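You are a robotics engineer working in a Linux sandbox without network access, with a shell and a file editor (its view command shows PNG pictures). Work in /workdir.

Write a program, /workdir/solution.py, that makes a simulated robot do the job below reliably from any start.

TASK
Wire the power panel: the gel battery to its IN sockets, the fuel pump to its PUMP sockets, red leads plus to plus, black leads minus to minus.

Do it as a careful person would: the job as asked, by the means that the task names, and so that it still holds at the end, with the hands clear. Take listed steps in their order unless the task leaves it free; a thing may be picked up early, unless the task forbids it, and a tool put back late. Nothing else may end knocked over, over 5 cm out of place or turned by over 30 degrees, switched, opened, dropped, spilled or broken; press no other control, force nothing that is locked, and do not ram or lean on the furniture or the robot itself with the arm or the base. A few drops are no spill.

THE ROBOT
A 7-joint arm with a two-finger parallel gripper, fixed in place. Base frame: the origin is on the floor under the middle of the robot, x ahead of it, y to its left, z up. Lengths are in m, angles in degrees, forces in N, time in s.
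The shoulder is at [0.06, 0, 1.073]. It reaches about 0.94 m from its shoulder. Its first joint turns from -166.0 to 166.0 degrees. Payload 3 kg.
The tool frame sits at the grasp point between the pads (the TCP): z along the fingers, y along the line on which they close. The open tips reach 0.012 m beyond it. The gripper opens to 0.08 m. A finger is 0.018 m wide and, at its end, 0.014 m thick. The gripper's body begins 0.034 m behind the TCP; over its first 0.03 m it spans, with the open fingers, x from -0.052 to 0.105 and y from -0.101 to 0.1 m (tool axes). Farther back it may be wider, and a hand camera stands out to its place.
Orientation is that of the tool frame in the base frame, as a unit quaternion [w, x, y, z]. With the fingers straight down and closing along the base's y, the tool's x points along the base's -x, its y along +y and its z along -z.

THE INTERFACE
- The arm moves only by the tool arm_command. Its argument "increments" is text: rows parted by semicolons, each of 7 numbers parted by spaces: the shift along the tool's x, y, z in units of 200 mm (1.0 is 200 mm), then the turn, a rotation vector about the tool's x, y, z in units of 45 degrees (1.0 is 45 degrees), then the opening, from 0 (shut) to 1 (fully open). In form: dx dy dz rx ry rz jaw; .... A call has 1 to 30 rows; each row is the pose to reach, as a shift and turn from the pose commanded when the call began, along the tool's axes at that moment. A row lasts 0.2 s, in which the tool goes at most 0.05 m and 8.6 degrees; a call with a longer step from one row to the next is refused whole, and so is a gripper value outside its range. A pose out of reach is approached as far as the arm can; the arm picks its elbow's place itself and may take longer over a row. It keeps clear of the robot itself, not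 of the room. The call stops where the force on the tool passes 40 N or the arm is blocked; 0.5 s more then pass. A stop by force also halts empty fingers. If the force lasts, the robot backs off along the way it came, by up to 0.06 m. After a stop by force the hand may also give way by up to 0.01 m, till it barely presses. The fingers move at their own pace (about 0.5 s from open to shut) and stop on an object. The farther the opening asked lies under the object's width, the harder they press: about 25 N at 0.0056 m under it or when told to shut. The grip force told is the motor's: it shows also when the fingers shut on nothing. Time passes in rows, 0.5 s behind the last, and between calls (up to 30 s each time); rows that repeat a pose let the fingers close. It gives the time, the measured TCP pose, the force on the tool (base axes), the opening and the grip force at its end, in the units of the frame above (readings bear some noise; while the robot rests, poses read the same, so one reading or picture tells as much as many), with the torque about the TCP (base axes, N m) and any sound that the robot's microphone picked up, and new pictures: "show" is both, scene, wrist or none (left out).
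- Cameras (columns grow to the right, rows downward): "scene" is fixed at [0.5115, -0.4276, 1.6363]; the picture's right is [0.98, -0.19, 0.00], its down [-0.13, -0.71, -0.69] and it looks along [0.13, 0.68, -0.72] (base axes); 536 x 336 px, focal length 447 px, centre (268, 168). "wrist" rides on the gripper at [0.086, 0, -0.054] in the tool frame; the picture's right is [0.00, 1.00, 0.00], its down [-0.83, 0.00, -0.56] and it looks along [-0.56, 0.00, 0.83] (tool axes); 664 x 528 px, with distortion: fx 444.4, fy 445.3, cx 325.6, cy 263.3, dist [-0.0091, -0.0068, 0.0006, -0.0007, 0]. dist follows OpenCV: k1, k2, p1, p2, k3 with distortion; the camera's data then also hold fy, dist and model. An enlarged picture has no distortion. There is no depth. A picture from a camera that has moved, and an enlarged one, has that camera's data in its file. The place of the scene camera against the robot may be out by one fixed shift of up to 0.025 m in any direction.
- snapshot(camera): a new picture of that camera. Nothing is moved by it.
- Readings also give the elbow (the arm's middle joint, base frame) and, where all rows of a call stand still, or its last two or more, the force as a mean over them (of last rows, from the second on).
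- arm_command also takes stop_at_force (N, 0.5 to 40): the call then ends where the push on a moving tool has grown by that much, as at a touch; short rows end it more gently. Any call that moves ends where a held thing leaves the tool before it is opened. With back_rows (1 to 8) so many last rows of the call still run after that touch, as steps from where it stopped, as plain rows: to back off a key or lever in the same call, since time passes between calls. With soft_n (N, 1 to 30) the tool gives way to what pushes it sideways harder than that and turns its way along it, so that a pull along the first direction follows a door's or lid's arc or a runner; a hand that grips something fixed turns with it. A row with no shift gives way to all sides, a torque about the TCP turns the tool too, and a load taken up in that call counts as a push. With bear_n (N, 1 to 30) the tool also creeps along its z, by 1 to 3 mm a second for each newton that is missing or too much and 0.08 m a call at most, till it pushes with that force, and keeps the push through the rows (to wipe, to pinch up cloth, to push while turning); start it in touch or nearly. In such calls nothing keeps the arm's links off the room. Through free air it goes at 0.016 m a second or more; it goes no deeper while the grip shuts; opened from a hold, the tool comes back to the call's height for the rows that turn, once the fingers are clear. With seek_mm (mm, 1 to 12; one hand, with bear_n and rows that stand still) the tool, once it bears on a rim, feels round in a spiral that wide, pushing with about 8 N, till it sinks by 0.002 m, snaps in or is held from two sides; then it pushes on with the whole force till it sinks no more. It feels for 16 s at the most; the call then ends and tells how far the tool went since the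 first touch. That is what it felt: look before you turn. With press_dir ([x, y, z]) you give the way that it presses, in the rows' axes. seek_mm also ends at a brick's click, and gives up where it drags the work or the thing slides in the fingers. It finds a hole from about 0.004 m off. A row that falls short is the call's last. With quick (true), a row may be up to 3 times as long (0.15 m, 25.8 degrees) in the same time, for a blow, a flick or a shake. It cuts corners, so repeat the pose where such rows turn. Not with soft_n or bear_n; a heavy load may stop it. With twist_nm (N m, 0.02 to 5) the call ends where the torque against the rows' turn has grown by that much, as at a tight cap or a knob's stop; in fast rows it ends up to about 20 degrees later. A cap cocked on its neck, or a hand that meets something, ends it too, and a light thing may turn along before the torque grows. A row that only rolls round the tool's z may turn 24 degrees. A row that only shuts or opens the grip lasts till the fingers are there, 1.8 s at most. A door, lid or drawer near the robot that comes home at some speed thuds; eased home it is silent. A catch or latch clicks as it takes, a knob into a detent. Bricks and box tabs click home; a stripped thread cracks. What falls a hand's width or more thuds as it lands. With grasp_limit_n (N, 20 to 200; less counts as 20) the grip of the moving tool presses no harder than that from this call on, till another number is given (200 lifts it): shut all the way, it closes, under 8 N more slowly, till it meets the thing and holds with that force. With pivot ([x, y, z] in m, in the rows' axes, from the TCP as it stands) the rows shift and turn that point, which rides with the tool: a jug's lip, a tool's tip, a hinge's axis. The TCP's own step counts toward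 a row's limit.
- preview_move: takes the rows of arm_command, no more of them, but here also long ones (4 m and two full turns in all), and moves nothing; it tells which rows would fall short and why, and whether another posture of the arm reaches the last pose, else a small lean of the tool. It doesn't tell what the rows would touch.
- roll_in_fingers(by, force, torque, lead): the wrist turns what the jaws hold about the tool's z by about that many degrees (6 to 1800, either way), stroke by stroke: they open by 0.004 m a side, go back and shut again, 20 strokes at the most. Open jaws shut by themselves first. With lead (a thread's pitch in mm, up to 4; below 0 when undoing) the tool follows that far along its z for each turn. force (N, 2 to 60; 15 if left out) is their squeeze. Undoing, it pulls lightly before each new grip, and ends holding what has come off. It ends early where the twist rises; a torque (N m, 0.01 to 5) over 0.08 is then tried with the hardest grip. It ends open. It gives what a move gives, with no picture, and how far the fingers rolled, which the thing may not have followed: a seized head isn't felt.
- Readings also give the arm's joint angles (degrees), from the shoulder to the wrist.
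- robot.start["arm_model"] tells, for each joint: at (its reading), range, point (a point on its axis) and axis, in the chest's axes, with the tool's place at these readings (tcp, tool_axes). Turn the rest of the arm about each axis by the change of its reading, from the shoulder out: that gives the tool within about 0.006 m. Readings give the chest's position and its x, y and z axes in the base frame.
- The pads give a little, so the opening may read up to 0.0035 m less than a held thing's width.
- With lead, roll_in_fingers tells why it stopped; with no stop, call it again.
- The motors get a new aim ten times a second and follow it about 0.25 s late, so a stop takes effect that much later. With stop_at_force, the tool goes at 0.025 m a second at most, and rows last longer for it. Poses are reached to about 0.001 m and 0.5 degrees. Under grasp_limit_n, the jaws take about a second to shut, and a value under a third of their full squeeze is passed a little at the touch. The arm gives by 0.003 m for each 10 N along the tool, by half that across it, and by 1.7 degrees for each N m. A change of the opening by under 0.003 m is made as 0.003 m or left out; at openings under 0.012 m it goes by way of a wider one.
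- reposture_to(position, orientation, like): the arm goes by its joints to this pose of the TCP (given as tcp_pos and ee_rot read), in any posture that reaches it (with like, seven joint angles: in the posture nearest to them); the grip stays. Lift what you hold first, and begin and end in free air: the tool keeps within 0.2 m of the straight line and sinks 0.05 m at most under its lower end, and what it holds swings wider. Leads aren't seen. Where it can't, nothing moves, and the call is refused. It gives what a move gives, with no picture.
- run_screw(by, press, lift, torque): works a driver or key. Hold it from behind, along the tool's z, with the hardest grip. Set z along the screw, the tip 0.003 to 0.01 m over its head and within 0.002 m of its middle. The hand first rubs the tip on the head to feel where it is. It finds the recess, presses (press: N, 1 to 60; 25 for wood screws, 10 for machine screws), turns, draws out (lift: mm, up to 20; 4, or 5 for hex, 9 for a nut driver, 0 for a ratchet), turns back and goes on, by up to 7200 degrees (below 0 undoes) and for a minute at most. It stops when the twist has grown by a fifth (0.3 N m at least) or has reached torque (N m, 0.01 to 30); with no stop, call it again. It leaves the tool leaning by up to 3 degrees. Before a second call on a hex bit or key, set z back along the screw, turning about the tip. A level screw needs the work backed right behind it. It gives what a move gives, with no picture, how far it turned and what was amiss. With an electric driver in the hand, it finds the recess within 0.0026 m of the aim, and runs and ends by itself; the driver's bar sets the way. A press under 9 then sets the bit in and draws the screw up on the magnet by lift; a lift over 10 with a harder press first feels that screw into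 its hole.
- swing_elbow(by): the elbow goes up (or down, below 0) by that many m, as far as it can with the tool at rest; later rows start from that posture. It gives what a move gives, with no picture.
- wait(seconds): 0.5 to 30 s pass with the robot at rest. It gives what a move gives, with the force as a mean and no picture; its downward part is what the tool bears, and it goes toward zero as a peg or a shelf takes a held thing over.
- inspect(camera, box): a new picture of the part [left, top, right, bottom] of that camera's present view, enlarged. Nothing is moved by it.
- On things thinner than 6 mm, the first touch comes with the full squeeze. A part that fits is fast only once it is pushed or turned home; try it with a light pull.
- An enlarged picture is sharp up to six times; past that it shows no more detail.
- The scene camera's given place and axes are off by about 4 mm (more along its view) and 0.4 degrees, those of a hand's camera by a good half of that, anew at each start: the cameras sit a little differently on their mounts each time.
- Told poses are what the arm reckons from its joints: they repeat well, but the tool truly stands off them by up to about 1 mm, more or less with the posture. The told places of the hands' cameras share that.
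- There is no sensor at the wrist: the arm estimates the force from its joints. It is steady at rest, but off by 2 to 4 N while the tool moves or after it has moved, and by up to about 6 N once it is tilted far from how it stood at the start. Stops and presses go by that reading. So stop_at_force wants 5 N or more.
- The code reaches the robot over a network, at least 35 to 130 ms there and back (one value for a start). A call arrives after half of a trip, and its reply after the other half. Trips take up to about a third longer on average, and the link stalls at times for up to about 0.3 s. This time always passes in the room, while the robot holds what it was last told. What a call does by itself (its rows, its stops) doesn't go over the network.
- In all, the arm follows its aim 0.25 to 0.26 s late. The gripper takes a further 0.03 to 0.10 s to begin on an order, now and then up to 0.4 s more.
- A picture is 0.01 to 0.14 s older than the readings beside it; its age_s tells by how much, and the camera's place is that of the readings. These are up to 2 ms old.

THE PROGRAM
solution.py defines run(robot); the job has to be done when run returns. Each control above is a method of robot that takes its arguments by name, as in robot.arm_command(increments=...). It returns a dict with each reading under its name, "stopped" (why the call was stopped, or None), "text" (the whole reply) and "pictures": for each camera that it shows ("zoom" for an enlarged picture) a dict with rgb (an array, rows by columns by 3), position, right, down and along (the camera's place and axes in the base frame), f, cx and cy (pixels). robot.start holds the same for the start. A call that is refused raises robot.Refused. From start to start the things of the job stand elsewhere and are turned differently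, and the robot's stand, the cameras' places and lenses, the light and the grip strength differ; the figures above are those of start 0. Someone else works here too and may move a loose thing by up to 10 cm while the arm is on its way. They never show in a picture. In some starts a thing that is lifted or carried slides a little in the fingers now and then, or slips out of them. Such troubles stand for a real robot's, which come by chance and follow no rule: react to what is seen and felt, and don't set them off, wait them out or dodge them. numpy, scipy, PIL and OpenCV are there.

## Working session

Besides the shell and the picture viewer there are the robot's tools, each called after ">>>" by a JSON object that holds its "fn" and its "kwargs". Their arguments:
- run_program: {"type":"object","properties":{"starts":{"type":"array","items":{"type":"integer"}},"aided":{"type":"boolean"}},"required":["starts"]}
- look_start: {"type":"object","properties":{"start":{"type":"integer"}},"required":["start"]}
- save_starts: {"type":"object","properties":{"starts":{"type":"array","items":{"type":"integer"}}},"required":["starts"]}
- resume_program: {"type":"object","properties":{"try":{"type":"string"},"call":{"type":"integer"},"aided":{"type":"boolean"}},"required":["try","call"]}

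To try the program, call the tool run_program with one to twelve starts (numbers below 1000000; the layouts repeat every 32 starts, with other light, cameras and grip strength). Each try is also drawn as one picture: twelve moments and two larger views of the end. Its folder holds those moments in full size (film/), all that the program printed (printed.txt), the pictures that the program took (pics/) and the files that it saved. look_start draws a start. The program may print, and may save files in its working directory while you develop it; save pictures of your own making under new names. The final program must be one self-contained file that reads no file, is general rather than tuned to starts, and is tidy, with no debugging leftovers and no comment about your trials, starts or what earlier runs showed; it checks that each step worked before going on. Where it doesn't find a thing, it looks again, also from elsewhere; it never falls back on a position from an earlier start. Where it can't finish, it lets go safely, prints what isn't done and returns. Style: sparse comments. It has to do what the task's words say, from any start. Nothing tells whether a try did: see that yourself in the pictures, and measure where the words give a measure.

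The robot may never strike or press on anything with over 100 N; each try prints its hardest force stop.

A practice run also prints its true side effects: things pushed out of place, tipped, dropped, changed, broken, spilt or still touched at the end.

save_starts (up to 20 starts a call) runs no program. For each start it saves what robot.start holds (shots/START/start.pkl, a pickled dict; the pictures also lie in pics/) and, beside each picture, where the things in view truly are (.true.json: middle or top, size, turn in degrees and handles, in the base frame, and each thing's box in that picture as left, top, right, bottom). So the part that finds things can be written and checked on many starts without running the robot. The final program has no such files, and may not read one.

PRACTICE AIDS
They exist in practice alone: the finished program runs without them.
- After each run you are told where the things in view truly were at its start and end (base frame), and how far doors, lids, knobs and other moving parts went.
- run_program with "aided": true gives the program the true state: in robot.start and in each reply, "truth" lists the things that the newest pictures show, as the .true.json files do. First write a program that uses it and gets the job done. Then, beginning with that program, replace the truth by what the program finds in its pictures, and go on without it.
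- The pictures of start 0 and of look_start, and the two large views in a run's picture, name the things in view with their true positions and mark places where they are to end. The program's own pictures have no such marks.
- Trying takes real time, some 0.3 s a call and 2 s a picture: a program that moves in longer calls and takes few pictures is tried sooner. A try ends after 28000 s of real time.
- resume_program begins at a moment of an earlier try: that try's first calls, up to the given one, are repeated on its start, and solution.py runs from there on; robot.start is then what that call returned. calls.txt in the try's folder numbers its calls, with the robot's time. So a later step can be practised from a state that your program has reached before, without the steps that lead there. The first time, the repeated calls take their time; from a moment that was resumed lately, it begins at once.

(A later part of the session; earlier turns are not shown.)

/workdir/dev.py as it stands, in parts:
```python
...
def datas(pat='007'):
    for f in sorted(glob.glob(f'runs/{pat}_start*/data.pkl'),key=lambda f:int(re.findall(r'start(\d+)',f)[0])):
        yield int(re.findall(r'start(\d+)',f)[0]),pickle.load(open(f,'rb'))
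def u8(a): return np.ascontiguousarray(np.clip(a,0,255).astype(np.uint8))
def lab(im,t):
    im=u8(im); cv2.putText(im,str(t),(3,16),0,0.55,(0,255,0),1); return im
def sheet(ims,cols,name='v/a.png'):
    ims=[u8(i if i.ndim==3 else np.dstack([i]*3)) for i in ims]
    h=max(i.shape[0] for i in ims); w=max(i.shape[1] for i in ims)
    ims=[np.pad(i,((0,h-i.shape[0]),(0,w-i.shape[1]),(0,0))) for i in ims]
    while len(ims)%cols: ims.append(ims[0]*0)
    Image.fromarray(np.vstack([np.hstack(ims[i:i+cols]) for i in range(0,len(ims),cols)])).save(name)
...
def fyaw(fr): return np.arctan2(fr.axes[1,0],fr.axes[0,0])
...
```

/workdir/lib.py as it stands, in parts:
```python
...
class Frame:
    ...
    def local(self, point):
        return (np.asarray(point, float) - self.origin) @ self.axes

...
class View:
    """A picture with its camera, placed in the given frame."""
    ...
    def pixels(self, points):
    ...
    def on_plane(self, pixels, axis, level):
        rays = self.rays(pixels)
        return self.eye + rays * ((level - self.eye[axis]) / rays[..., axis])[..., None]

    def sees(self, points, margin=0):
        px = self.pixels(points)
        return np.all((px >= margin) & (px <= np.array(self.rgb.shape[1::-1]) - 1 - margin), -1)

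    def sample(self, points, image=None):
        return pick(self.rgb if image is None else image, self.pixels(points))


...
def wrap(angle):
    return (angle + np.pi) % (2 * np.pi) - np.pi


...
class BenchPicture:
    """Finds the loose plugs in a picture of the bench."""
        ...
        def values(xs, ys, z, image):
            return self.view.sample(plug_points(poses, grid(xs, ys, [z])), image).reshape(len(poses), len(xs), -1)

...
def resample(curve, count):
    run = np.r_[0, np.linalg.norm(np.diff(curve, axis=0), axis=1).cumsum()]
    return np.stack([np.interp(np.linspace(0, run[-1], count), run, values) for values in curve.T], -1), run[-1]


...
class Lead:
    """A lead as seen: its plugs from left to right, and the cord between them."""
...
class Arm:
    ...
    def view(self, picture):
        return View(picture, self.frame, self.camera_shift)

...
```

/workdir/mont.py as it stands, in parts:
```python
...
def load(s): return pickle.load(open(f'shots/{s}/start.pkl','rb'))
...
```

```bash
cd /workdir; cat runs/009_start14/log.txt | cut -c1-170 | head -70; grep -h "STEP\|plan\|STOP\|HEARD" runs/009_start7/log.txt | cut -c1-170
```

```text
sockets [ 0.7 -0.   0.6 -0.3  0.7 -0.   0.6 -0.2  0.8  0.1  0.2 -0.3  0.8  0.1  0.2 -0.3]
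STEP 0 c18 -225,-103,21 -108,-61,20 (0.99) | -7,-50,-30 97,-117,-33 (0.97) | 64,-50,-12 185,-77,-12 (0.91) | 140,-57,-27 246,-121,-29 (0.95) {'1/2': -1, '3/2': 1}
 plan b3L! b1L@-6 b1R@0 b1L@-16 r0R! r2L! r2R! r0L@-24 b1R! b1L! b3R! r0L!
  hover c20 t26 [121.2 -97.   99.2] F [-2. -0.  0.] o25.0 0.46 [-0.8  0.6 -5.1] 
  shut c23 t30 [134.8 -67.3  16. ] F [-1.  2.  2.] o11.2 
  ready c26 t36 [129. -39.  59.] F [-2. -0.  1.] o11.2 
  seek c28 t40 [129.9 -15.   57.4] F [-3. -2.  1.] o11.2 heard: snap it sank and bears again, or 
  pull c29 t42 [129.9 -15.1  57.3] F [-2.  1.  0.] o11.2 the force on the tool change
  again c30 t44 [130.  -14.7  57.2] F [ -7. -20.   6.] o11.2 
STEP 1 c38 -225,-103,20 -108,-61,20 (0.99) | -7,-51,-30 98,-118,-28 (0.97) | 64,-50,-12 185,-76,-12 (0.97) | in 246,-121,-33 (0.95) {'1/2': -1, '3/2': 1}
 plan b1L@-6 b1R@0 r2L! r2R! b1L@-16 b3R! r0R! r0L@-24 b1R! b1L! r0L!
  hover c40 t59 [-24.1 -93.1  99.4] F [-2. -1.  0.] o24.5 0.3 [0.2 0.4 0. ] 
  shut c43 t63 [-12.5 -61.   16.4] F [-3. -1.  1.] o11.2 
  laid c47 t70 [-60.3 -70.3  17. ] F [-2.  1.  2.] o11.2 
STEP 2 c56 -225,-103,20 -109,-61,20 (0.96) | -62,-57,-1 98,-117,-31 (0.95) | 64,-50,-12 185,-76,-12 (0.96) | in 246,-121,-33 (0.95) {'1/2': -1, '3/2': 1}
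 plan b1R@0 r2L! r2R! b1L@-16 b3R! r0R! b1R! b1L! r0L!
  hover c58 t85 [  74.6 -155.3  100.2] F [-1.  2.  0.] o24.8 0.43 [-0.6  0.  -5.1] 
  shut c61 t88 [  91.7 -127.7   15.9] F [-3. -1.  1.] o11.2 
  laid c65 t96 [ -0.2 -69.8  17.4] F [-3. -1.  1.] o11.2 
STEP 3 c74 -225,-103,19 -109,-61,16 (0.99) | -59,-60,1 -3,-59,31 (0.95) | 64,-50,-12 185,-76,-12 (0.96) | in 246,-121,-33 (0.95) {'3/2': 1}
 plan b1L@-14 b1R! r2L! r0R! r2R! b3R! b1L! r0L!
  hover c76 t110 [ -58.4 -105.1   99.7] F [-3. -0.  0.] o25.5 0.28 [ 0.8  0.  -0. ] 
  shut c79 t114 [-58.9 -72.1  16.1] F [-1.  0.  2.] o11.2 
  laid c83 t121 [-139.7  -69.8   17.5] F [-3. -0.  2.] o11.2 
STEP 4 c92 -225,-103,19 -106,-60,15 (0.99) | -140,-59,0 -7,-56,-14 (0.96) | 64,-50,-12 185,-77,-12 (0.98) | in 245,-121,-33 (0.95) {'1/0': 1, '3/2': 1}
 plan r2L! r2R! b1R! r0R! b1L! r0L! b3R!
  hover c94 t136 [ 54.7 -93.1  99.8] F [-3. -1. -0.] o24.5 0.45 [ 1.   0.4 -0.7] 
  shut c97 t140 [ 61.8 -61.3  17. ] F [-2. -1.  1.] o11.2 
  ready c100 t145 [ 95.5 -39.   58.5] F [-4.  1.  0.] o11.2 
  seek c102 t150 [ 95.7 -16.   58.7] F [-3. -2. -1.] o11.2 heard: snap it sank and bears again, or 
  pull c103 t151 [ 95.7 -16.   58.7] F [-3. -0. -1.] o11.2 the force on the tool change
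  again c104 t152 [ 95.9 -15.9  58.6] F [ -7. -20.   4.] o11.2 
STEP 5 c112 -225,-103,19 -106,-60,14 (0.99) | -140,-59,0 -8,-56,-13 (0.96) | in 185,-77,-3 (0.99) | in 246,-121,-33 (0.93) {'1/0': 1, '3/2': 1}
 plan r0R! b1R! r2R! b1L! b3R! r0L!
  hover c114 t167 [ -95.  -102.3  100.1] F [-2.  2.  0.] o25.5 0.41 [0.4 0.  0. ] 
  shut c117 t170 [-102.3  -72.1   16.2] F [-3. -0.  1.] o11.2 
  ready c120 t176 [-94.7 -39.8  58.1] F [-2. -1.  0.] o11.2 
  seek c122 t181 [-94.5 -16.1  58.1] F [-1. -4.  0.] o11.2 heard: snap it sank and bears again, or 
  pull c123 t182 [-94.5 -16.1  58.1] F [-2. -1. -0.] o11.2 the force on the tool change
  again c124 t183 [-94.4 -16.   58.2] F [ -3. -21.   3.] o11.2 
STEP 6 c132 -225,-102,26 in (0.99) | -140,-58,-1 -6,-57,-8 (0.94) | in 186,-77,-4 (0.99) | in 245,-121,-33 (0.94) {'0/1': -1, '3/2': 1}
 plan r2R! b3R! b1R! b1L! r0L!
  hover c134 t198 [ 182.7 -121.3  101.3] F [-1.  1. -1.] o25.0 0.63 [ 0.  -0.2  0.7] 
  shut c137 t202 [184.7 -89.7  16.1] F [-3. -2.  1.] o11.2 
  ready c140 t207 [230.4 -38.2  58.1] F [-1.  1.  0.] o11.2 
  seek c142 t211 [230.7 -16.7  58.6] F [-1.  0. -1.] o11.2 heard: snap it sank and bears again, or 
  pull c143 t213 [230.7 -17.1  58.5] F [-1.  2. -2.] o11.2 the force on the tool change
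  again c144 t214 [230.9 -16.5  58.4] F [ -7. -19.   3.] o11.2 
STEP 7 c152 -225,-102,27 in (0.99) | -141,-58,-2 -7,-57,-13 (0.94) | in in (0.99) | in 246,-119,-39 (0.95) {'0/1': -1, '3/2': 1}
 plan b1R! b1L! r0L! b3R!
  hover c154 t228 [-17.4 -99.  100.3] F [-0.  0. -0.] o25.0 0.25 [0.4 0.9 0. ] 
  shut c157 t232 [-10.1 -68.7  17.4] F [-2.  0. -0.] o11.2 
  ready c160 t237 [-60.1 -39.3  58.6] F [-3. -0.  1.] o11.2 
  seek c162 t242 [-60.4 -17.5  59.5] F [-3. -1.  2.] o11.2 heard: snap it sank and bears again, or 
  pull c163 t244 [-60.3 -17.7  59.5] F [-3.  0.  1.] o11.2 the force on the tool change
  again c164 t245 [-60.3 -17.2  59.3] F [ -5. -19.   4.] o11.2 
STEP 8 c172 -225,-102,30 in (0.98) | -141,-59,-14 in (0.87) | in in (0.99) | in 246,-120,-39 (0.94) {'1/0': 1, '3/2': 1}
 plan b1L! r0L! b3R!
  hover c174 t261 [-151.9 -101.9   99.4] F [-2. -1.  0.] o25.3 0.41 [ 1.3  0.3 -1. ] 
  shut c177 t265 [-144.5  -70.5   17.2] F [-3.  1.  1.] o11.2 
  ready c180 t271 [-185.2  -38.5   58.4] F [-3. -0.  1.] o11.2 
  seek c182 t276 [-185.4  -16.1   59. ] F [-4. -3. -1.] o11.2 heard: snap it sank and bears again, or 
  pull c183 t277 [-185.4  -16.2   59. ] F [-4. -2. -1.] o11.2 the force on the tool change
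  again c184 t279 [-185.4  -15.9   59.1] F [ -3. -19.   3.] o11.2 
STEP 9 c192 -225,-102,30 in (0.99) | in in (0.87) | in in (0.99) | in 245,-120,-39 (0.95) {'1/0': 1, '3/2': 1}
 plan b3R! r0L!
  hover c194 t293 [ 217.  -154.6  100.1] F [-5.  1.  1.] o25.3 0.45 [ 0.4  0.6 -2.7] 
  shut c197 t296 [ 238.  -129.2   17.4] F [-1.  1.  2.] o11.2 
  ready c200 t302 [264.4 -39.4  57.4] F [-2. -0.  1.] o11.2 
  seek c202 t306 [264.4 -17.6  59.5] F [-3. -2. -0.] o11.2 heard: snap it sank and bears again, or 
STEP 0 c18 -226,-68,-6 -109,-87,-4 (1.00) | -165,-74,21 -48,-50,22 (0.90) | 27,-70,11 149,-48,10 (0.99) | 193,-104,-15 311,-142,-18 (0.91) {'0/1': -1}
 plan r2L! r0R! b1L! r0L! r2R! b3R! b3L! b1R!
STEP 1 c38 -227,-67,-6 -109,-87,-4 (1.00) | -165,-74,21 -47,-50,20 (0.89) | in 150,-49,14 (0.99) | 194,-105,-16 311,-143,-18 (0.94) {'0/1': -1}
 plan r0R! b1L! r0L! b3R! r2R! b1R! b3L!
STEP 2 c58 -224,-66,12 in (1.00) | -165,-74,20 -47,-50,19 (0.90) | in 149,-49,15 (0.99) | 193,-104,-15 310,-142,-18 (0.93) {'0/1': -1}
 plan b1L! b3R! r2R! b3L! r0L! b1R!
STEP 3 c78 -223,-66,19 in (1.00) | in -51,-49,-9 (0.81) | in 149,-49,15 (0.99) | 193,-104,-16 310,-142,-18 (0.94) {'0/1': -1}
 plan r2R! b3R! b1R@0 r0L! b3L! b1R!
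STEP 4 c98 -223,-65,19 in (0.99) | in -51,-49,-9 (0.80) | in in (1.00) | 192,-104,-17 310,-143,-18 (0.91) {'0/1': -1, '2/3': -1}
 plan b1R@0 b3R! r0L! b3L! b1R!
STEP 5 c116 -222,-65,24 in (1.00) | in 2,-61,-31 (0.81) | in in (1.00) | 193,-104,-18 311,-143,-18 (0.91) {'0/1': -1, '3/2': 1}
 plan b3R! b1R@0 r0L! b1R! b3L!
STEP 6 c136 -222,-65,24 in (1.00) | in 3,-61,-31 (0.82) | in in (1.00) | 194,-103,-3 in (0.85) {'0/1': -1, '2/3': -1}
 plan b1R@0 r0L! b3L! b1R!
STEP 7 c154 -222,-65,25 in (1.00) | in 2,-60,-28 (0.82) | in in (1.00) | 194,-103,-4 in (0.85) {'0/1': -1, '2/3': -1}
 plan b1R@0 r0L! b1R! b3L!
STEP 8 c172 -223,-65,24 in (1.00) | in 2,-60,-23 (0.81) | in in (1.00) | 194,-102,-4 in (0.83) {'0/1': -1, '2/3': -1}
 plan b3L! b1R@0 r0L! b1R!
STEP 9 c196 NOT FOUND
```

```bash
cd /workdir && tail -12 runs/009_start7/log.txt | cut -c1-150; echo; grep -h "STEP\|plan\|STOP\|HEARD" runs/009_start3/log.txt | cut -c1-150; echo;  grep -h "STEP\|plan\|STOP\|HEARD" runs/009_start0/log.txt | cut -c1-150 | head -44
cat >> dev.py <<'E'
def step(run,k):
    D=pickle.load(open(f'runs/{run}/step{k:02d}.pkl','rb')); D['fr']=Frame(*D['frame'])
    for p in D['pics']: p['view']=View(p['pic'],D['fr'],D['shift'])
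    D['survey']=[p for p in D['pics'] if p['pos'][2]>0.24 and not p['tag']]
    return D
def tplugs(D,pics=None):
    T={}
    for p in pics or D['survey']:
        for t in p['truth'] or []:
            if 'plug' in t['name']:
                c=D['fr'].local(t['centre'])
                if all(np.linalg.norm(c-k)>0.004 for k in T): T[tuple(c)]=(t['name'].split()[0],np.array([c[0],c[1],wrap(np.radians(t['yaw'])-fyaw(D['fr'])),c[2]]),t['tilt'])
    return sorted(T.values(),key=lambda t:t[1][0])
def annotated(D,i):
    p=D['survey'][i]; im=u8(p['pic']['rgb']).copy()
    for k,l in enumerate(D['leads'] or []):
        for q in np.round(p['view'].pixels(l['cord'][::2])).astype(int): cv2.circle(im,tuple(map(int,q)),1,[(255,255,0),(0,255,0),(0,0,255),(0,255,255)][k],-1)
    return im[::-1,::-1]
def three(run,k):
    D=step(run,k); o=np.argsort([p['pos'][0] for p in D['survey']])
    return [lab(annotated(D,i)[60:480],f'{run} {k}') for i in o]
E
python3 -c "
from dev import *
sheet(three('009_start7',8)+three('009_start7',9)+three('009_start3',14)+three('009_start0',20),3)"
```

```text
  shut c159 t239 [ -4.3 -70.6  16.2] F [-0. -0.  1.] o11.3 
  laid c163 t246 [ -0.5 -70.2  17.5] F [-1. -1.  2.] o11.3 
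STEP 8 c172 -223,-65,24 in (1.00) | in 2,-60,-23 (0.81) | in in (1.00) | 194,-102,-4 in (0.83) {'0/1': -1, '2/3': -1}
 plan b3L! b1R@0 r0L! b1R!
  hover c174 t260 [ 190.6 -148.7   99.4] F [-0.  1.  1.] o25.0 0.45 [-1.3 -1.3 -4.1] 
  shut c177 t264 [ 193.6 -114.6   15.6] F [-0.  0.  2.] o11.3 
  ready c180 t270 [129.4 -39.1  57.2] F [ 0. -0.  2.] o11.3 
  seek c182 t275 [129.6 -19.5  56.9] F [-1. -7.  2.] o11.3 it sank and bears again, or 
  push c183 t277 [129.7 -18.7  56.7] F [ -5. -28.   6.] o11.3 
  pull c184 t280 [129.6 -19.3  56.4] F [-0.  2.  2.] o11.3 
  laid c187 t284 [129.  -70.3  16.6] F [0. 0. 2.] o11.3 
STEP 9 c196 NOT FOUND

STEP 0 c18 -344,-144,9 -222,-124,9 (1.00) | -21,-73,-4 102,-82,-3 (0.93) | 18,-79,4 141,-72,2 (0.98) | 198,-132,33 303,-65,32 (0.98) {'1/2': 1, '2/1':
 plan r2R@6 r2L@-6 b1R@2 r2R@10 b3R! r2L@6 b1L@-12 r2R@16 r2L! r0L@-26 r2R! b3L! b1R! b1L! r0R! r0L!
STEP 1 c36 -344,-144,9 -222,-124,9 (1.00) | -22,-73,-4 102,-82,-3 (0.91) | 17,-79,-2 59,-60,29 (0.97) | 198,-132,33 302,-65,32 (0.98) {'1/2': 2, '2/1'
 plan r2L@-8 b1R@2 b1L@-12 r2L@-2 r2R@14 r2L! r2R! b1R! b3R! b1L! r0L@-26 r0R! r0L! b3L!
STEP 2 c54 -344,-143,9 -222,-124,9 (1.00) | -26,-74,-65 79,-94,-53 (0.92) | -81,-58,2 56,-52,-14 (0.98) | 198,-132,32 303,-66,32 (0.98) {'1/2': 2, '2/
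 plan b1R@2 b1L@-12 r2L@-2 r2R@14 r2L! r2R! b3R! b1R! r0L@-26 b1L! r0R! b3L! r0L!
STEP 3 c72 -344,-143,9 -222,-124,9 (1.00) | -26,-71,-63 20,-58,1 (0.92) | -80,-58,4 58,-62,-15 (0.99) | 198,-132,33 302,-65,32 (0.98) {'1/2': 1, '2/1'
 plan b1L@-12 r2L@-2 r2R@14 r2L! r2R! r0L@-26 b1R! b3R! b1L! r0R! r0L! b3L!
  STOP 76 stopped in row 5: the force on the tool changed by as much as was asked; the commanded pos
STEP 4 c84 -344,-144,10 -222,-124,9 (1.00) | -25,-72,-57 20,-57,-1 (0.91) | -79,-57,2 58,-61,-17 (0.99) | 198,-132,32 302,-65,32 (0.97) {'1/2': 1, '2/
 plan b1L@-12 r2L@-2 r2R@14 r2L! r2R! b1R! b3R! b3L! b1L! r0L@-26 r0R! r0L!
STEP 5 c102 -344,-144,9 -222,-124,9 (1.00) | -119,-56,-1 20,-58,-3 (0.91) | -85,-72,-2 58,-60,-26 (0.98) | 198,-132,33 302,-65,32 (0.98) {'2/1': 1}
 plan r2L@-2 r2R@14 r0L@-26 r2L! r2R! b1R! b1L! b3R! r0R! b3L! r0L!
STEP 6 c120 -344,-144,9 -221,-124,9 (1.00) | -113,-63,17 18,-61,4 (0.96) | -19,-57,-18 59,-63,-2 (0.98) | 198,-132,33 302,-66,32 (0.98) {'2/1': 1}
 plan r2R@14 r2L! r2R! b3R! b1R! b3L! b1L! r0L@-26 r0R! r0L!
STEP 7 c138 -343,-144,9 -221,-124,9 (1.00) | -113,-64,16 19,-61,6 (0.96) | -14,-55,28 141,-58,-2 (1.00) | 198,-132,33 302,-66,32 (0.98) {'2/1': 1}
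 plan r0L@-26 r2L! b3R! r2R! b1R! b1L! r0R! b3L! r0L!
STEP 8 c156 -259,-59,-22 -221,-125,15 (1.00) | -113,-63,16 18,-60,6 (0.96) | -14,-55,28 140,-58,-2 (1.00) | 198,-132,33 302,-66,32 (0.97) {'2/1': 1}
 plan r2L! r2R! b3R! b1R@-4 b1L! b3L! r0R@-12 r0L! r0R! b1R!
  STOP 160 stopped in row 5: the force on the tool changed by as much as was asked; the commanded pos
STEP 9 c168 -259,-59,-21 -221,-125,15 (1.00) | -113,-64,15 18,-61,6 (0.95) | -15,-55,28 141,-58,-1 (1.00) | 198,-132,33 302,-65,32 (0.98) {'2/1': 1}
 plan r2L! b3R! r2R! b1R@-4 b3L! b1L! r0R@-12 r0L! r0R! b1R!
  STOP 172 stopped in row 4: the force on the tool changed by as much as was asked; the commanded pos
STEP 10 c180 -259,-59,-22 -221,-124,15 (1.00) | -114,-63,16 18,-60,7 (0.95) | -14,-54,28 140,-57,-2 (1.00) | 198,-132,33 302,-65,32 (0.98) {'2/1': 1}
 plan r2L! r2R! b3R! b1R@-4 b1L! b3L! r0R@-12 r0L! r0R! b1R!
  STOP 184 stopped in row 4: the force on the tool changed by as much as was asked; the commanded pos
STEP 11 c192 -259,-59,-22 -221,-125,15 (1.00) | -114,-63,15 18,-60,7 (0.95) | -14,-54,28 140,-57,-2 (1.00) | 198,-131,35 302,-65,32 (0.98) {'2/1': 1}
 plan r2L! r2R! b1R@-4 b1L! r0R@-12 r0L! b3R! r0R! b3L! b1R!
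  STOP 196 stopped in row 4: the force on the tool changed by as much as was asked; the commanded pos
STEP 12 c204 -259,-59,-22 -221,-124,15 (1.00) | -114,-63,15 17,-61,7 (0.94) | -14,-54,28 141,-57,-2 (1.00) | 198,-132,32 303,-65,32 (0.98) {'2/1': 1}
 plan r2L! r2R! b1R@-4 b1L! b3R! r0R@-12 b3L! r0L! r0R! b1R!
  STOP 208 stopped in row 4: the force on the tool changed by as much as was asked; the commanded pos
STEP 13 c216 -259,-59,-22 -221,-124,15 (1.00) | -114,-63,15 18,-60,6 (0.95) | -15,-55,28 140,-58,-2 (1.00) | 198,-132,33 302,-65,32 (0.98) {'2/1': 1}
 plan r2L! r2R! b3R! b3L! r0R@-16 r0L@-24 b1R! b1L@-20 r0R! b1L! r0L!
  STOP 220 stopped in row 5: the force on the tool changed by as much as was asked; the commanded pos
STEP 14 c228 -259,-59,-22 -221,-125,15 (1.00) | -114,-63,16 17,-61,7 (0.96) | -15,-55,28 141,-58,-2 (1.00) | 198,-132,33 302,-65,32 (0.98) {'2/1': 1}
 plan 

STEP 0 c18 -340,-80,-18 -223,-119,-18 (0.99) | -143,-96,2 -19,-89,6 (0.94) | -51,-62,-1 73,-65,-2 (0.99) | 232,-107,4 356,-103,2 (0.97) {'1/2': -1}
 plan b1L@-16 b1R@-10 r2L@0 r2R@16 r2L! b3R! r0R@-20 b1R! r0L@-24 r0R! r2R! b1L! b3L! r0L!
STEP 1 c36 -341,-81,-17 -223,-119,-18 (0.99) | -157,-58,-1 -21,-88,-13 (0.96) | -51,-62,-1 73,-65,-2 (0.99) | 232,-107,5 356,-103,2 (0.96) {'1/2': -1}
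 plan b1R@-10 r2L@0 r2R@16 r2L! r2R! r0R@-20 b1R! r0L@-24 r0R! b1L! b3R! b3L! r0L!
  STOP 45 stopped in row 3: the force on the tool changed by as much as was asked; the commanded pos
STEP 2 c54 -341,-81,-18 -224,-119,-18 (0.99) | -157,-63,-28 -98,-58,3 (0.96) | -50,-62,-2 73,-66,-2 (1.00) | 232,-107,4 356,-103,2 (0.96) {}
 plan r2L@0 r2R@16 b1L! r2L! r2R! r0L@-30 r0R@-14 r0L! b3R! b1R@-4 r0R! b3L! b1R!
STEP 3 c72 -341,-79,-18 -223,-118,-18 (0.99) | -157,-63,-27 -97,-57,3 (0.95) | 2,-58,-7 73,-67,22 (1.00) | 233,-107,4 356,-102,2 (0.96) {}
 plan b1L! r0L@-30 r0R@-14 r0L! b1R@-4 b3R! r2R@16 r2L! r0R! r2R! b1R! b3L!
STEP 4 c92 -341,-80,-18 -223,-119,-18 (0.99) | in -98,-58,13 (0.91) | 2,-58,-6 73,-67,21 (1.00) | 233,-107,4 356,-103,2 (0.96) {}
 plan r0L@-30 r0R@-14 r0L! b1R@-4 r2R@16 r2L! r0R! b1R! r2R! b3R! b3L!
STEP 5 c110 -297,-60,-15 -223,-121,0 (0.99) | in -97,-59,13 (0.91) | 2,-58,-7 74,-68,21 (1.00) | 233,-107,4 356,-104,2 (0.97) {}
 plan r0R@-14 r2R@16 r0L! b1R@-4 r0R! r2L! r2R! b3R! b1R! b3L!
STEP 6 c128 -293,-59,24 -139,-57,-1 (1.00) | in -98,-58,13 (0.89) | 2,-58,-7 73,-67,22 (1.00) | 232,-107,5 356,-103,2 (0.96) {'1/0': 1}
 plan r2R@16 r2L! r2R! b3R! r0L! b1R@-4 r0R! b1R! b3L!
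  STOP 137 stopped in row 3: the force on the tool changed by as much as was asked; the commanded pos
STEP 7 c146 -293,-59,24 -139,-58,0 (1.00) | in -98,-58,13 (0.88) | 5,-56,24 162,-58,1 (1.00) | 232,-108,5 356,-103,2 (0.96) {'1/0': 1}
 plan r2L! b3R! r0L! r2R! b1R@-4 b3L! r0R! b1R!
STEP 8 c166 -293,-59,23 -139,-58,-1 (1.00) | in -98,-58,13 (0.89) | in 163,-59,20 (0.99) | 233,-107,4 356,-103,2 (0.96) {'1/0': 1}
 plan b1R@-4 r2R! b3R! r0L! r0R! b1R! b3L!
STEP 9 c184 -292,-60,39 -132,-50,12 (1.00) | in -38,-57,-16 (0.89) | in 163,-59,20 (0.99) | 232,-107,4 356,-103,2 (0.96) {'0/1': -1}
 plan b3R! r0L@-24 r0R! b1R! r2R! r0L! b3L!
STEP 10 c204 -291,-60,39 -132,-50,11 (0.99) | in -38,-57,-16 (0.90) | in 163,-59,20 (0.99) | 232,-108,-4 in (0.89) {'0/1': -1}
 plan r0L@-24 r2R! r0R! b3L! b1R! r0L!
STEP 11 c222 -238,-56,-2 -131,-50,7 (1.00) | in -38,-57,-21 (0.90) | in 163,-59,21 (0.99) | 232,-108,-5 in (0.90) {'0/1': -1}
 plan r2R! r0R! b3L! b1R! r0L!
STEP 12 c242 -238,-56,-1 -131,-50,7 (1.00) | in -38,-57,-22 (0.90) | in in (0.99) | 232,-108,-4 in (0.89) {'0/1': -1}
 plan b3L! r0R! b1R! r0L!
STEP 13 c262 -238,-56,-1 -132,-50,7 (1.00) | in -39,-57,-22 (0.89) | in in (0.98) | in in (0.84) {'0/1': -1, '3/2': 1}
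 plan r0R! b1R! r0L!
STEP 14 c282 -237,-55,18 in (1.00) | in -38,-57,-22 (0.88) | in in (0.97) | in in (0.84) {'0/1': -1, '3/2': 1}
 plan b1R@-2 r0L! b1R!
STEP 15 c300 -237,-54,24 in (1.00) | in -15,-58,-25 (0.88) | in in (0.97) | in in (0.84) {'0/1': -1, '3/2': 1}
 plan b1R@-2 r0L! b1R!
STEP 16 c318 -237,-54,24 in (1.00) | in -18,-58,-25 (0.88) | in in (0.98) | in in (0.84) {'0/1': -1, '3/2': 1}
 plan b1R@-2 r0L! b1R!
STEP 17 c336 -237,-54,24 in (1.00) | in -18,-58,-23 (0.88) | in in (0.98) | in in (0.84) {'0/1': -1, '3/2': 1}
 plan b1R@-2 r0L! b1R!
STEP 18 c354 -237,-54,25 in (1.00) | in -18,-58,-21 (0.87) | in in (0.97) | in in (0.84) {'0/1': -1, '3/2': 1}
 plan b1R@-2 r0L! b1R!
STEP 19 c372 -236,-54,25 in (1.00) | in -19,-59,-22 (0.88) | in in (0.97) | in in (0.83) {'0/1': -1, '3/2': 1}
 plan b1R@-2 r0L! b1R!
STEP 20 c390 -237,-54,25 in (1.00) | in -18,-57,-21 (0.88) | in in (0.97) | in in (0.84) {'0/1': -1, '3/2': 1}
 plan b1R@-2 r0L! b1R!
```

View /workdir/v/a.png

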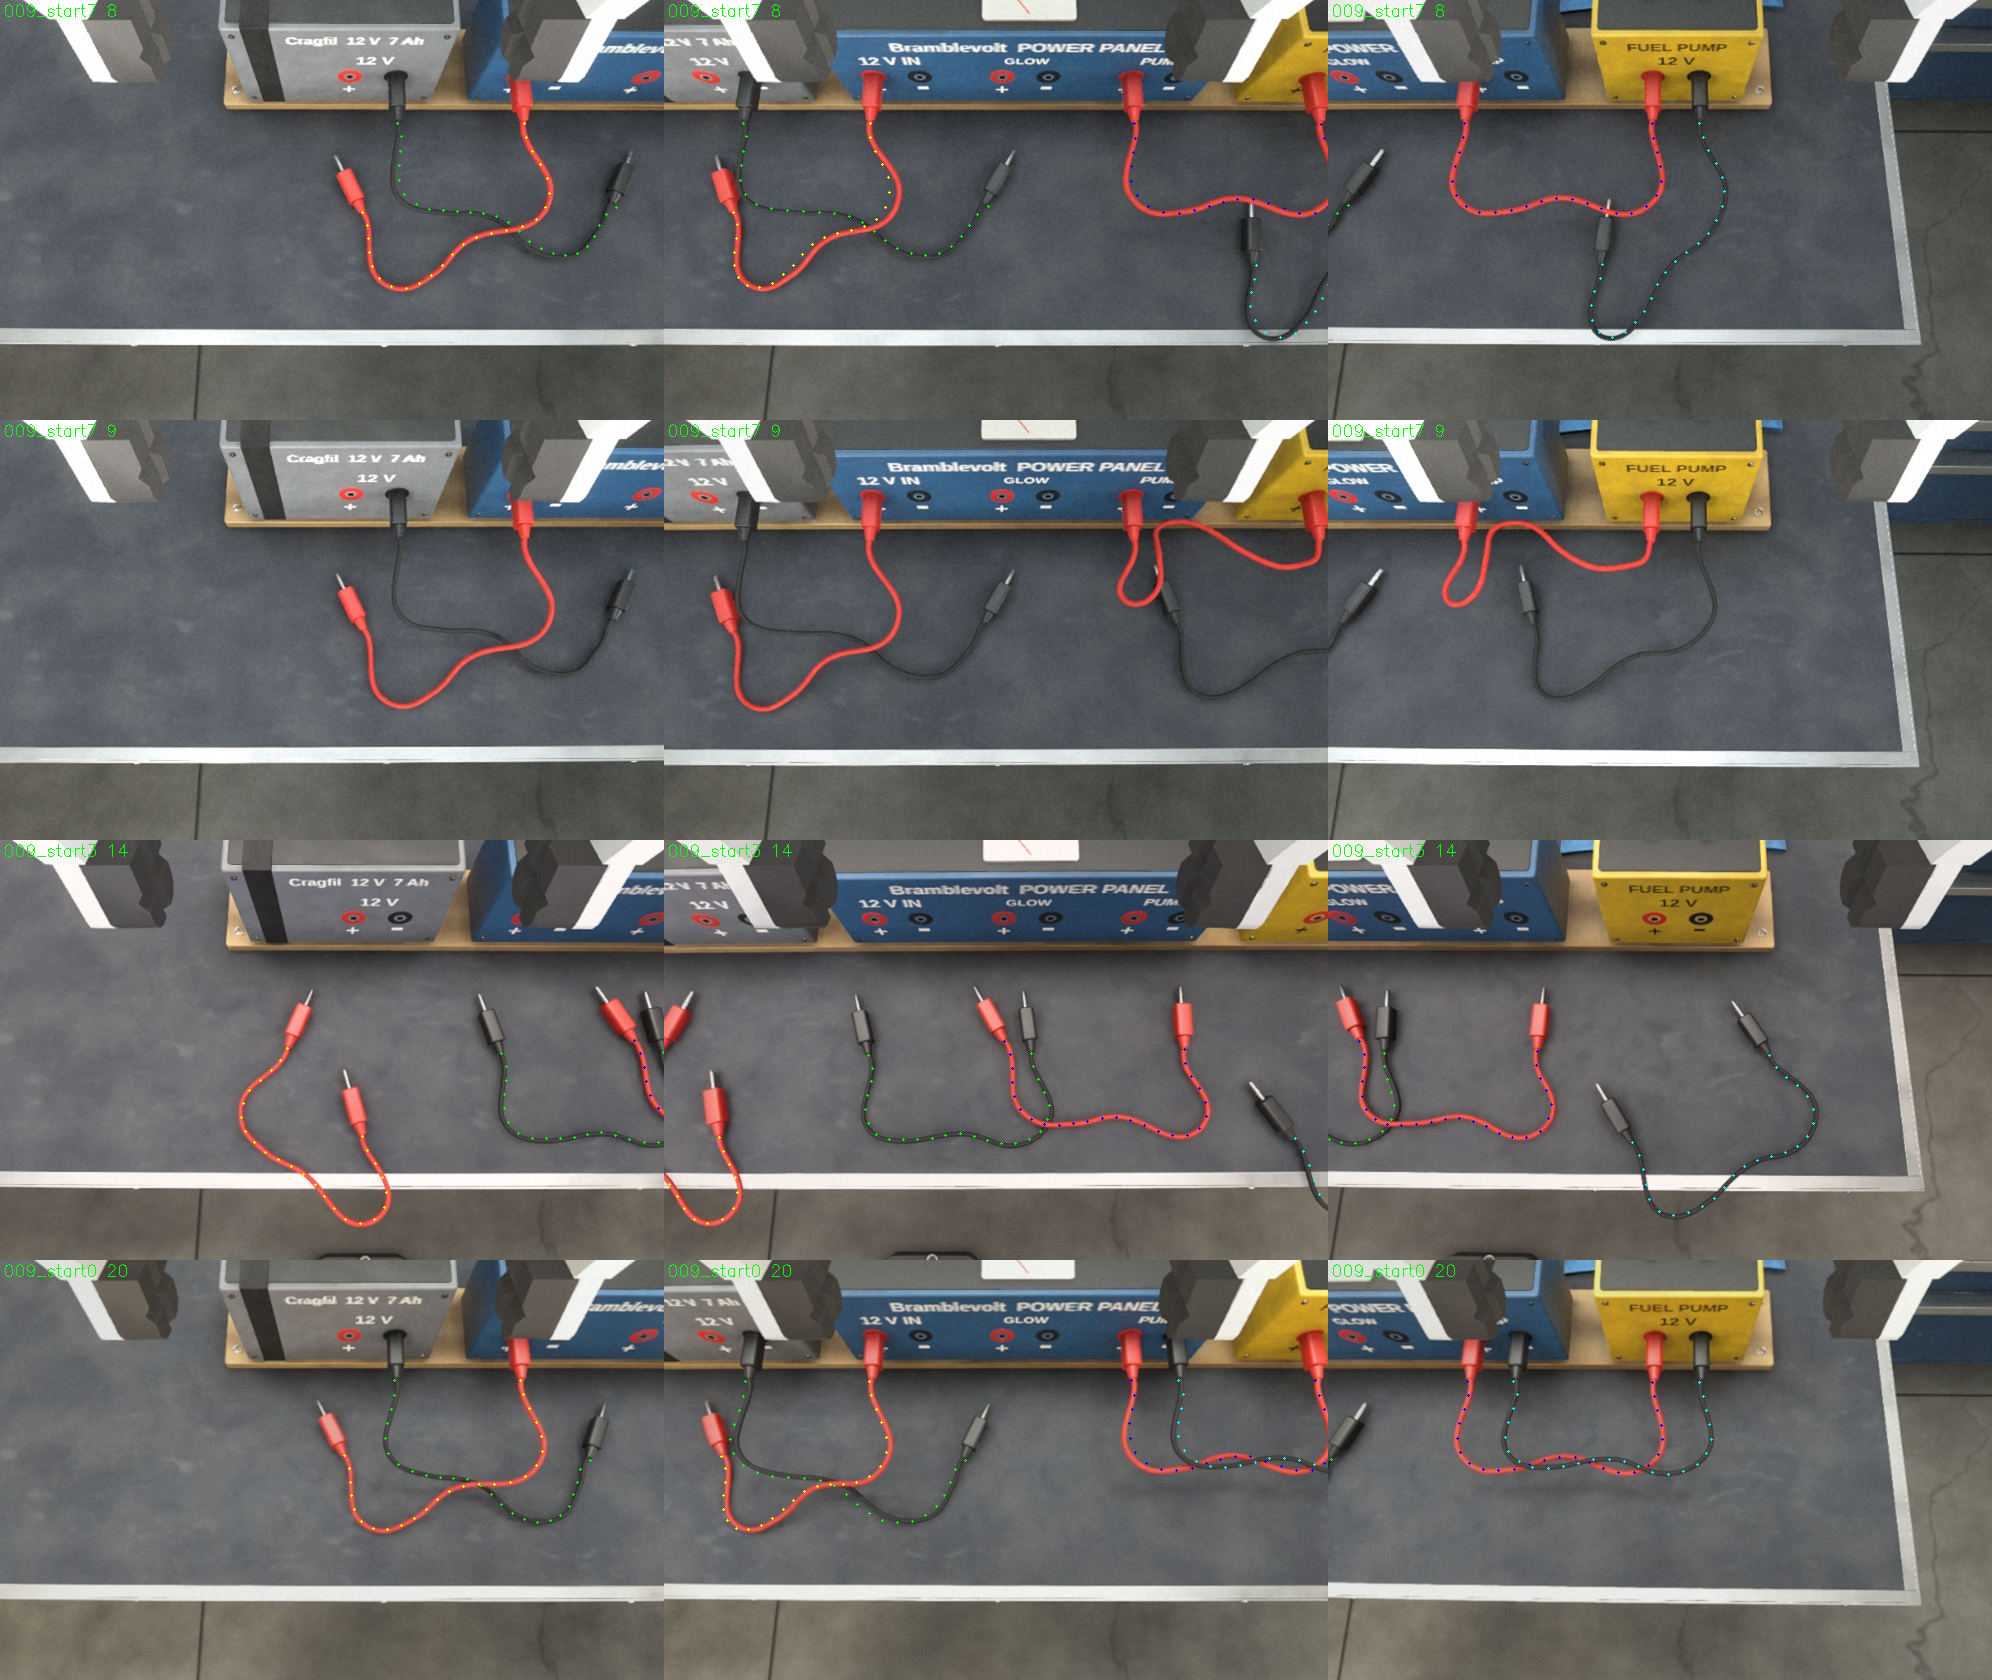

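```bash
cd /workdir && cat > t0.py <<'E'
from dev import *
import os
# height profile by two-view agreement, red leads
for run,ks in (('009_start7',(1,2,3,4,6)),('009_start0',(8,12,14)),('009_start14',(5,6,7,11))):
    for k in ks:
        D=step(run,k); B=[BenchPicture(p['view']) for p in D['survey']]
        for i in (0,2):
            l=D['leads'][i]; st=l['plugs'][:,3]>0.01
            if not st.any(): continue
            L=Lead('red',l['plugs'],B); o=sorted([b for b in B if b is not L.picture],key=lambda b:abs(b.view.eye[0]-L.cord[:,0].mean()))[0]
            zs=np.arange(-0.005,0.075,0.001); px=L.picture.view.pixels(L.cord); out=[]
            T=np.gradient(L.cord,axis=0)
            for j in range(0,49,3):
                P=np.array([L.picture.view.on_plane(px[j],2,z) for z in zs]); r=o.view.sample(P,o.red)*o.view.sees(P)
                ok=r.max()>0.8 and abs(T[j,1])>0.45*np.hypot(*T[j,:2])
                out.append(f'{(zs*(r>0.8)).sum()/(r>0.8).sum()*1000:3.0f}' if ok else '  .')
            if st[1] and not st[0]: out=out[::-1]
            print(run[4:],k,i,st.astype(int),' '.join(out),f'{resample(L.cord,9)[1]:.3f}')
E
python3 t0.py
cat > t1.py <<'E'
from dev import *
import glob
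for run in sorted(glob.glob('runs/009*')):
    run=run[5:]; prev=None
    for k in range(min(16,len(glob.glob(f'runs/{run}/step*'))-1)):
        L=pickle.load(open(f'runs/{run}/step{k:02d}.pkl','rb'))['leads']
        if not L: continue
        P=np.array([l['plugs'] for l in L])
        if prev is not None:
            d=np.linalg.norm((P-prev)[...,[0,1,3]],axis=-1); i,e=np.unravel_index(d.argmax(),d.shape)
            if d.max()>0.01:
                out=np.degrees(P[i,:,2])*[1,-1]; po=np.degrees(prev[i,:,2])*[1,-1]; sd=P[i,:,3]>0.01
                if not sd.all(): print(f'gap {np.diff(prev[i,:,0])[0]*1000:4.0f}->{np.diff(P[i,:,0])[0]*1000:4.0f} dy {(P[i,1-e,1]-P[i,e,1])*1000:4.0f}', 'moved','in ' if sd[e] else f'{out[e]:3.0f}','partner','in' if sd[1-e] else f'{po[1-e]:3.0f}->{out[1-e]:3.0f} shift {d[i,1-e]*1000:.0f}')
        prev=P
E
python3 t1.py | sort -t'>' -k2 -n
```

```text
start7 1 2 [1 0]  49  45  42  42  40  37   .   .   .  28  21   .   2   2   3   4   4 0.263
start7 2 0 [0 1]  49  46  42  40  36   .   .   .  18  30  28   .   .   4   3   4   5 0.261
start7 2 2 [1 0]  49  46  44  42  41  37   .   .   .  28  21   .   2   2   3   4   4 0.263
start7 3 0 [0 1]  49  46  42  40  37   .   .   .  19  30  26   .   .   4   3   3   6 0.260
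start7 3 2 [1 0]  49  47  44  42  40  37   .   .   .  29  21   .   3   2   3   4   5 0.262
start7 4 0 [0 1]  49  46  42  38  35   .   .   .  18  32  24   .   .   3   2   3   6 0.259
start7 4 2 [1 1]  49  46  42  40  39   .   .   .   .   .   .   .  38   .  40  46  47 0.260
start7 6 0 [0 1]  48  45  39  34  28  23   .   .  15  30  23   .   .   3   3   4   6 0.256
start7 6 2 [1 1]  49  46  42  40  39   .   .   .   .   .   .   .  34   .  40  45  47 0.260
start0 8 2 [1 0]  50  45  42  40  38  34   .   .   .  29  24   .   5   4   3   3   5 0.261
start0 12 2 [1 1]  51  46  43  40  38   .   .   .   .   .   .   .  43   .  42  48  50 0.260
start0 14 0 [0 1]  47  46  42  38  37   .   .   .   .  29  26   .   .   1   0   1   3 0.262
start0 14 2 [1 1]  50  45  42  38  38   .   .   .   .   .   .   .  40   .   .  46  50 0.261
start14 5 2 [1 0]  48  46  43  40  37  32  28   .  30  32  27   .   .   2   2   2   4 0.261
start14 6 0 [0 1]  49  45  40  35  30  24   .  16  11  22  26  20   .   3   3   3   5 0.257
start14 6 2 [1 0]  48  46  42  40  38  33  28   .  29  32  27   .   .   2   2   3   5 0.261
start14 7 0 [0 1]  50  45  40  35  30  24   .  14  11  16  25  19   .   5   3   3   7 0.256
start14 7 2 [1 1]  48  46  42  39  36   .   .   .   .   .   .   .  37  38  40  44  46 0.260
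start14 11 0 [1 1]  48  46  44  42  38   .   .   .   .   .   .   .  35  38  42  45  50 0.259
start14 11 2 [1 1]  48  45  42  40  39   .   .   .   .   .   .   .  34  37  40  44  46 0.261
gap  124->  31 dy -102 moved in  partner   4-> -4 shift 1
gap  122->  38 dy  -65 moved -22 partner  -9->-15 shift 0
gap  124->  42 dy  -19 moved -29 partner   4-> -2 shift 1
gap  105->  46 dy  -14 moved  -1 partner -65->-63 shift 3
gap  122->  55 dy  -43 moved in  partner -10->-14 shift 1
gap  160->  56 dy   -1 moved -31 partner  -1->  1 shift 4
gap  136->  59 dy   -5 moved  -3 partner  -1->-28 shift 4
gap  118->  69 dy  -97 moved in  partner -18-> -3 shift 2
gap  157->  70 dy  -53 moved in  partner  -1->-20 shift 2
gap  123->  71 dy   -9 moved  -7 partner   2->-22 shift 2
gap  117->  74 dy  -61 moved -15 partner  18-> -0 shift 2
gap  143->  78 dy   -6 moved -18 partner  26->  2 shift 3
gap  133->  81 dy  -53 moved in  partner  -2->-14 shift 2
gap  121->  89 dy  -71 moved in  partner  12->  3 shift 0
gap   61->  90 dy  -52 moved in  partner  -3->-13 shift 1
gap  160-> 107 dy    6 moved  -2 partner -11-> -7 shift 0
gap  105-> 116 dy -115 moved in  partner  29-> 33 shift 1
gap  118-> 129 dy  -60 moved in  partner  -6-> 12 shift 3
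gap  118-> 131 dy  -96 moved in  partner  19-> 26 shift 1
gap   56-> 133 dy    3 moved   0 partner -31-> 14 shift 5
gap  118-> 136 dy  -43 moved in  partner -19->  9 shift 4
gap  124-> 136 dy  -29 moved  -1 partner  -6-> 13 shift 2
gap   42-> 137 dy    6 moved   2 partner -29-> 14 shift 8
gap   45-> 139 dy   -2 moved  -1 partner   1->  3 shift 1
gap  107-> 141 dy  -49 moved in  partner  -1-> 18 shift 2
gap   90-> 150 dy   51 moved  16 partner in
gap   74-> 154 dy   -2 moved   1 partner -15-> 24 shift 4
gap   78-> 155 dy    3 moved   2 partner -18-> 28 shift 5
gap   71-> 157 dy    2 moved  -1 partner  -7-> 24 shift 4
gap  105-> 160 dy  -59 moved  -1 partner  28-> 31 shift 1
gap  149-> 172 dy   52 moved  25 partner in
gap  136-> 189 dy   55 moved  31 partner in
```

```bash
cd /workdir && python3 - <<'E'
from dev import *
s=pickle.load(open('shots/0/start.pkl','rb')); print(s.keys()); print([j['range'] for j in s['arm_model']['joints']] if 'joints' in s['arm_model'] else s['arm_model'])
for st,D in datas('007'):
    if st in (3,5,14):
        for n in ('battery','pump'):
            r=D['shots'][n]['reply']; print(st,n,[v for k,v in r.items() if 'joint' in k])
ims=[]
for run,ks in (('009_start14',range(1,12)),('009_start7',range(1,10))):
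    for k in ks:
        D=step(run,k); ims+=[lab(cv2.resize(p['pic']['rgb'][::-1,::-1],None,fx=0.3,fy=0.3,interpolation=cv2.INTER_AREA)*1.4,f'{k}{p["tag"]}') for p in D['pics'] if p['tag']]
sheet(ims,10)
E
```

```text
dict_keys(['stopped', 'text', 'time', 'tcp_pos', 'ee_rot', 'contact_force', 'moment', 'opening', 'grip_force', 'joint angles', 'elbow', 'chest position', 'chest axes', 'pictures', 'arm_model'])
{'at': [-4.89, -39.9, -2.03, 146.74, -1.33, 73.13, -5.99], 'range': [[-164.0, 164.0], [-99.0, 99.0], [-164.0, 164.0], [6.0, 174.0], [-164.0, 164.0], [-33.0, 179.0], [-209.0, 119.0]], 'point': [[0.06, 0.0, 0.0], [0.06, 0.0, 0.0], [-0.142, 0.0173, 0.2424], [-0.0792, 0.009, 0.2953], [0.3098, -0.0342, 0.263], [0.3098, -0.0342, 0.263], [0.3974, -0.0435, 0.156]], 'axis': [[0.0, 0.0, 1.0], [0.0852, 0.9964, 0.0], [-0.6392, 0.0547, 0.7671], [0.1122, 0.9934, 0.0227], [0.9518, -0.1009, -0.2898], [0.1055, 0.9944, 0.0004], [0.0005, 0.0004, -1.0]], 'slides': [False, False, False, False, False, False, False], 'tcp': [0.3974, -0.0434, 0.056], 'tool_axes': [[-1.0, 0.0011, -0.0005], [0.0011, 1.0, 0.0004], [0.0005, 0.0004, -1.0]]}
3 battery [[63.8, 10.4, -11.2, 143.6, -5.7, 6.3, 13.4], [160.0, -270.0]]
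3 pump [[7.6, 25.4, 1.8, 116.1, 27.1, 24.5, -59.7], [200.0, -200.0]]
5 battery [[54.2, 17.0, 1.4, 131.1, -18.5, 12.8, 28.0], [150.0, -270.0]]
5 pump [[-2.2, 27.7, 17.7, 114.4, 6.5, 22.3, -38.6], [180.0, -210.0]]
14 battery [[51.1, 23.6, -3.7, 123.2, 2.1, 13.2, 1.0], [160.0, -250.0]]
14 pump [[6.0, 43.1, 4.9, 87.3, 14.6, 34.2, -46.9], [180.0, -190.0]]
```

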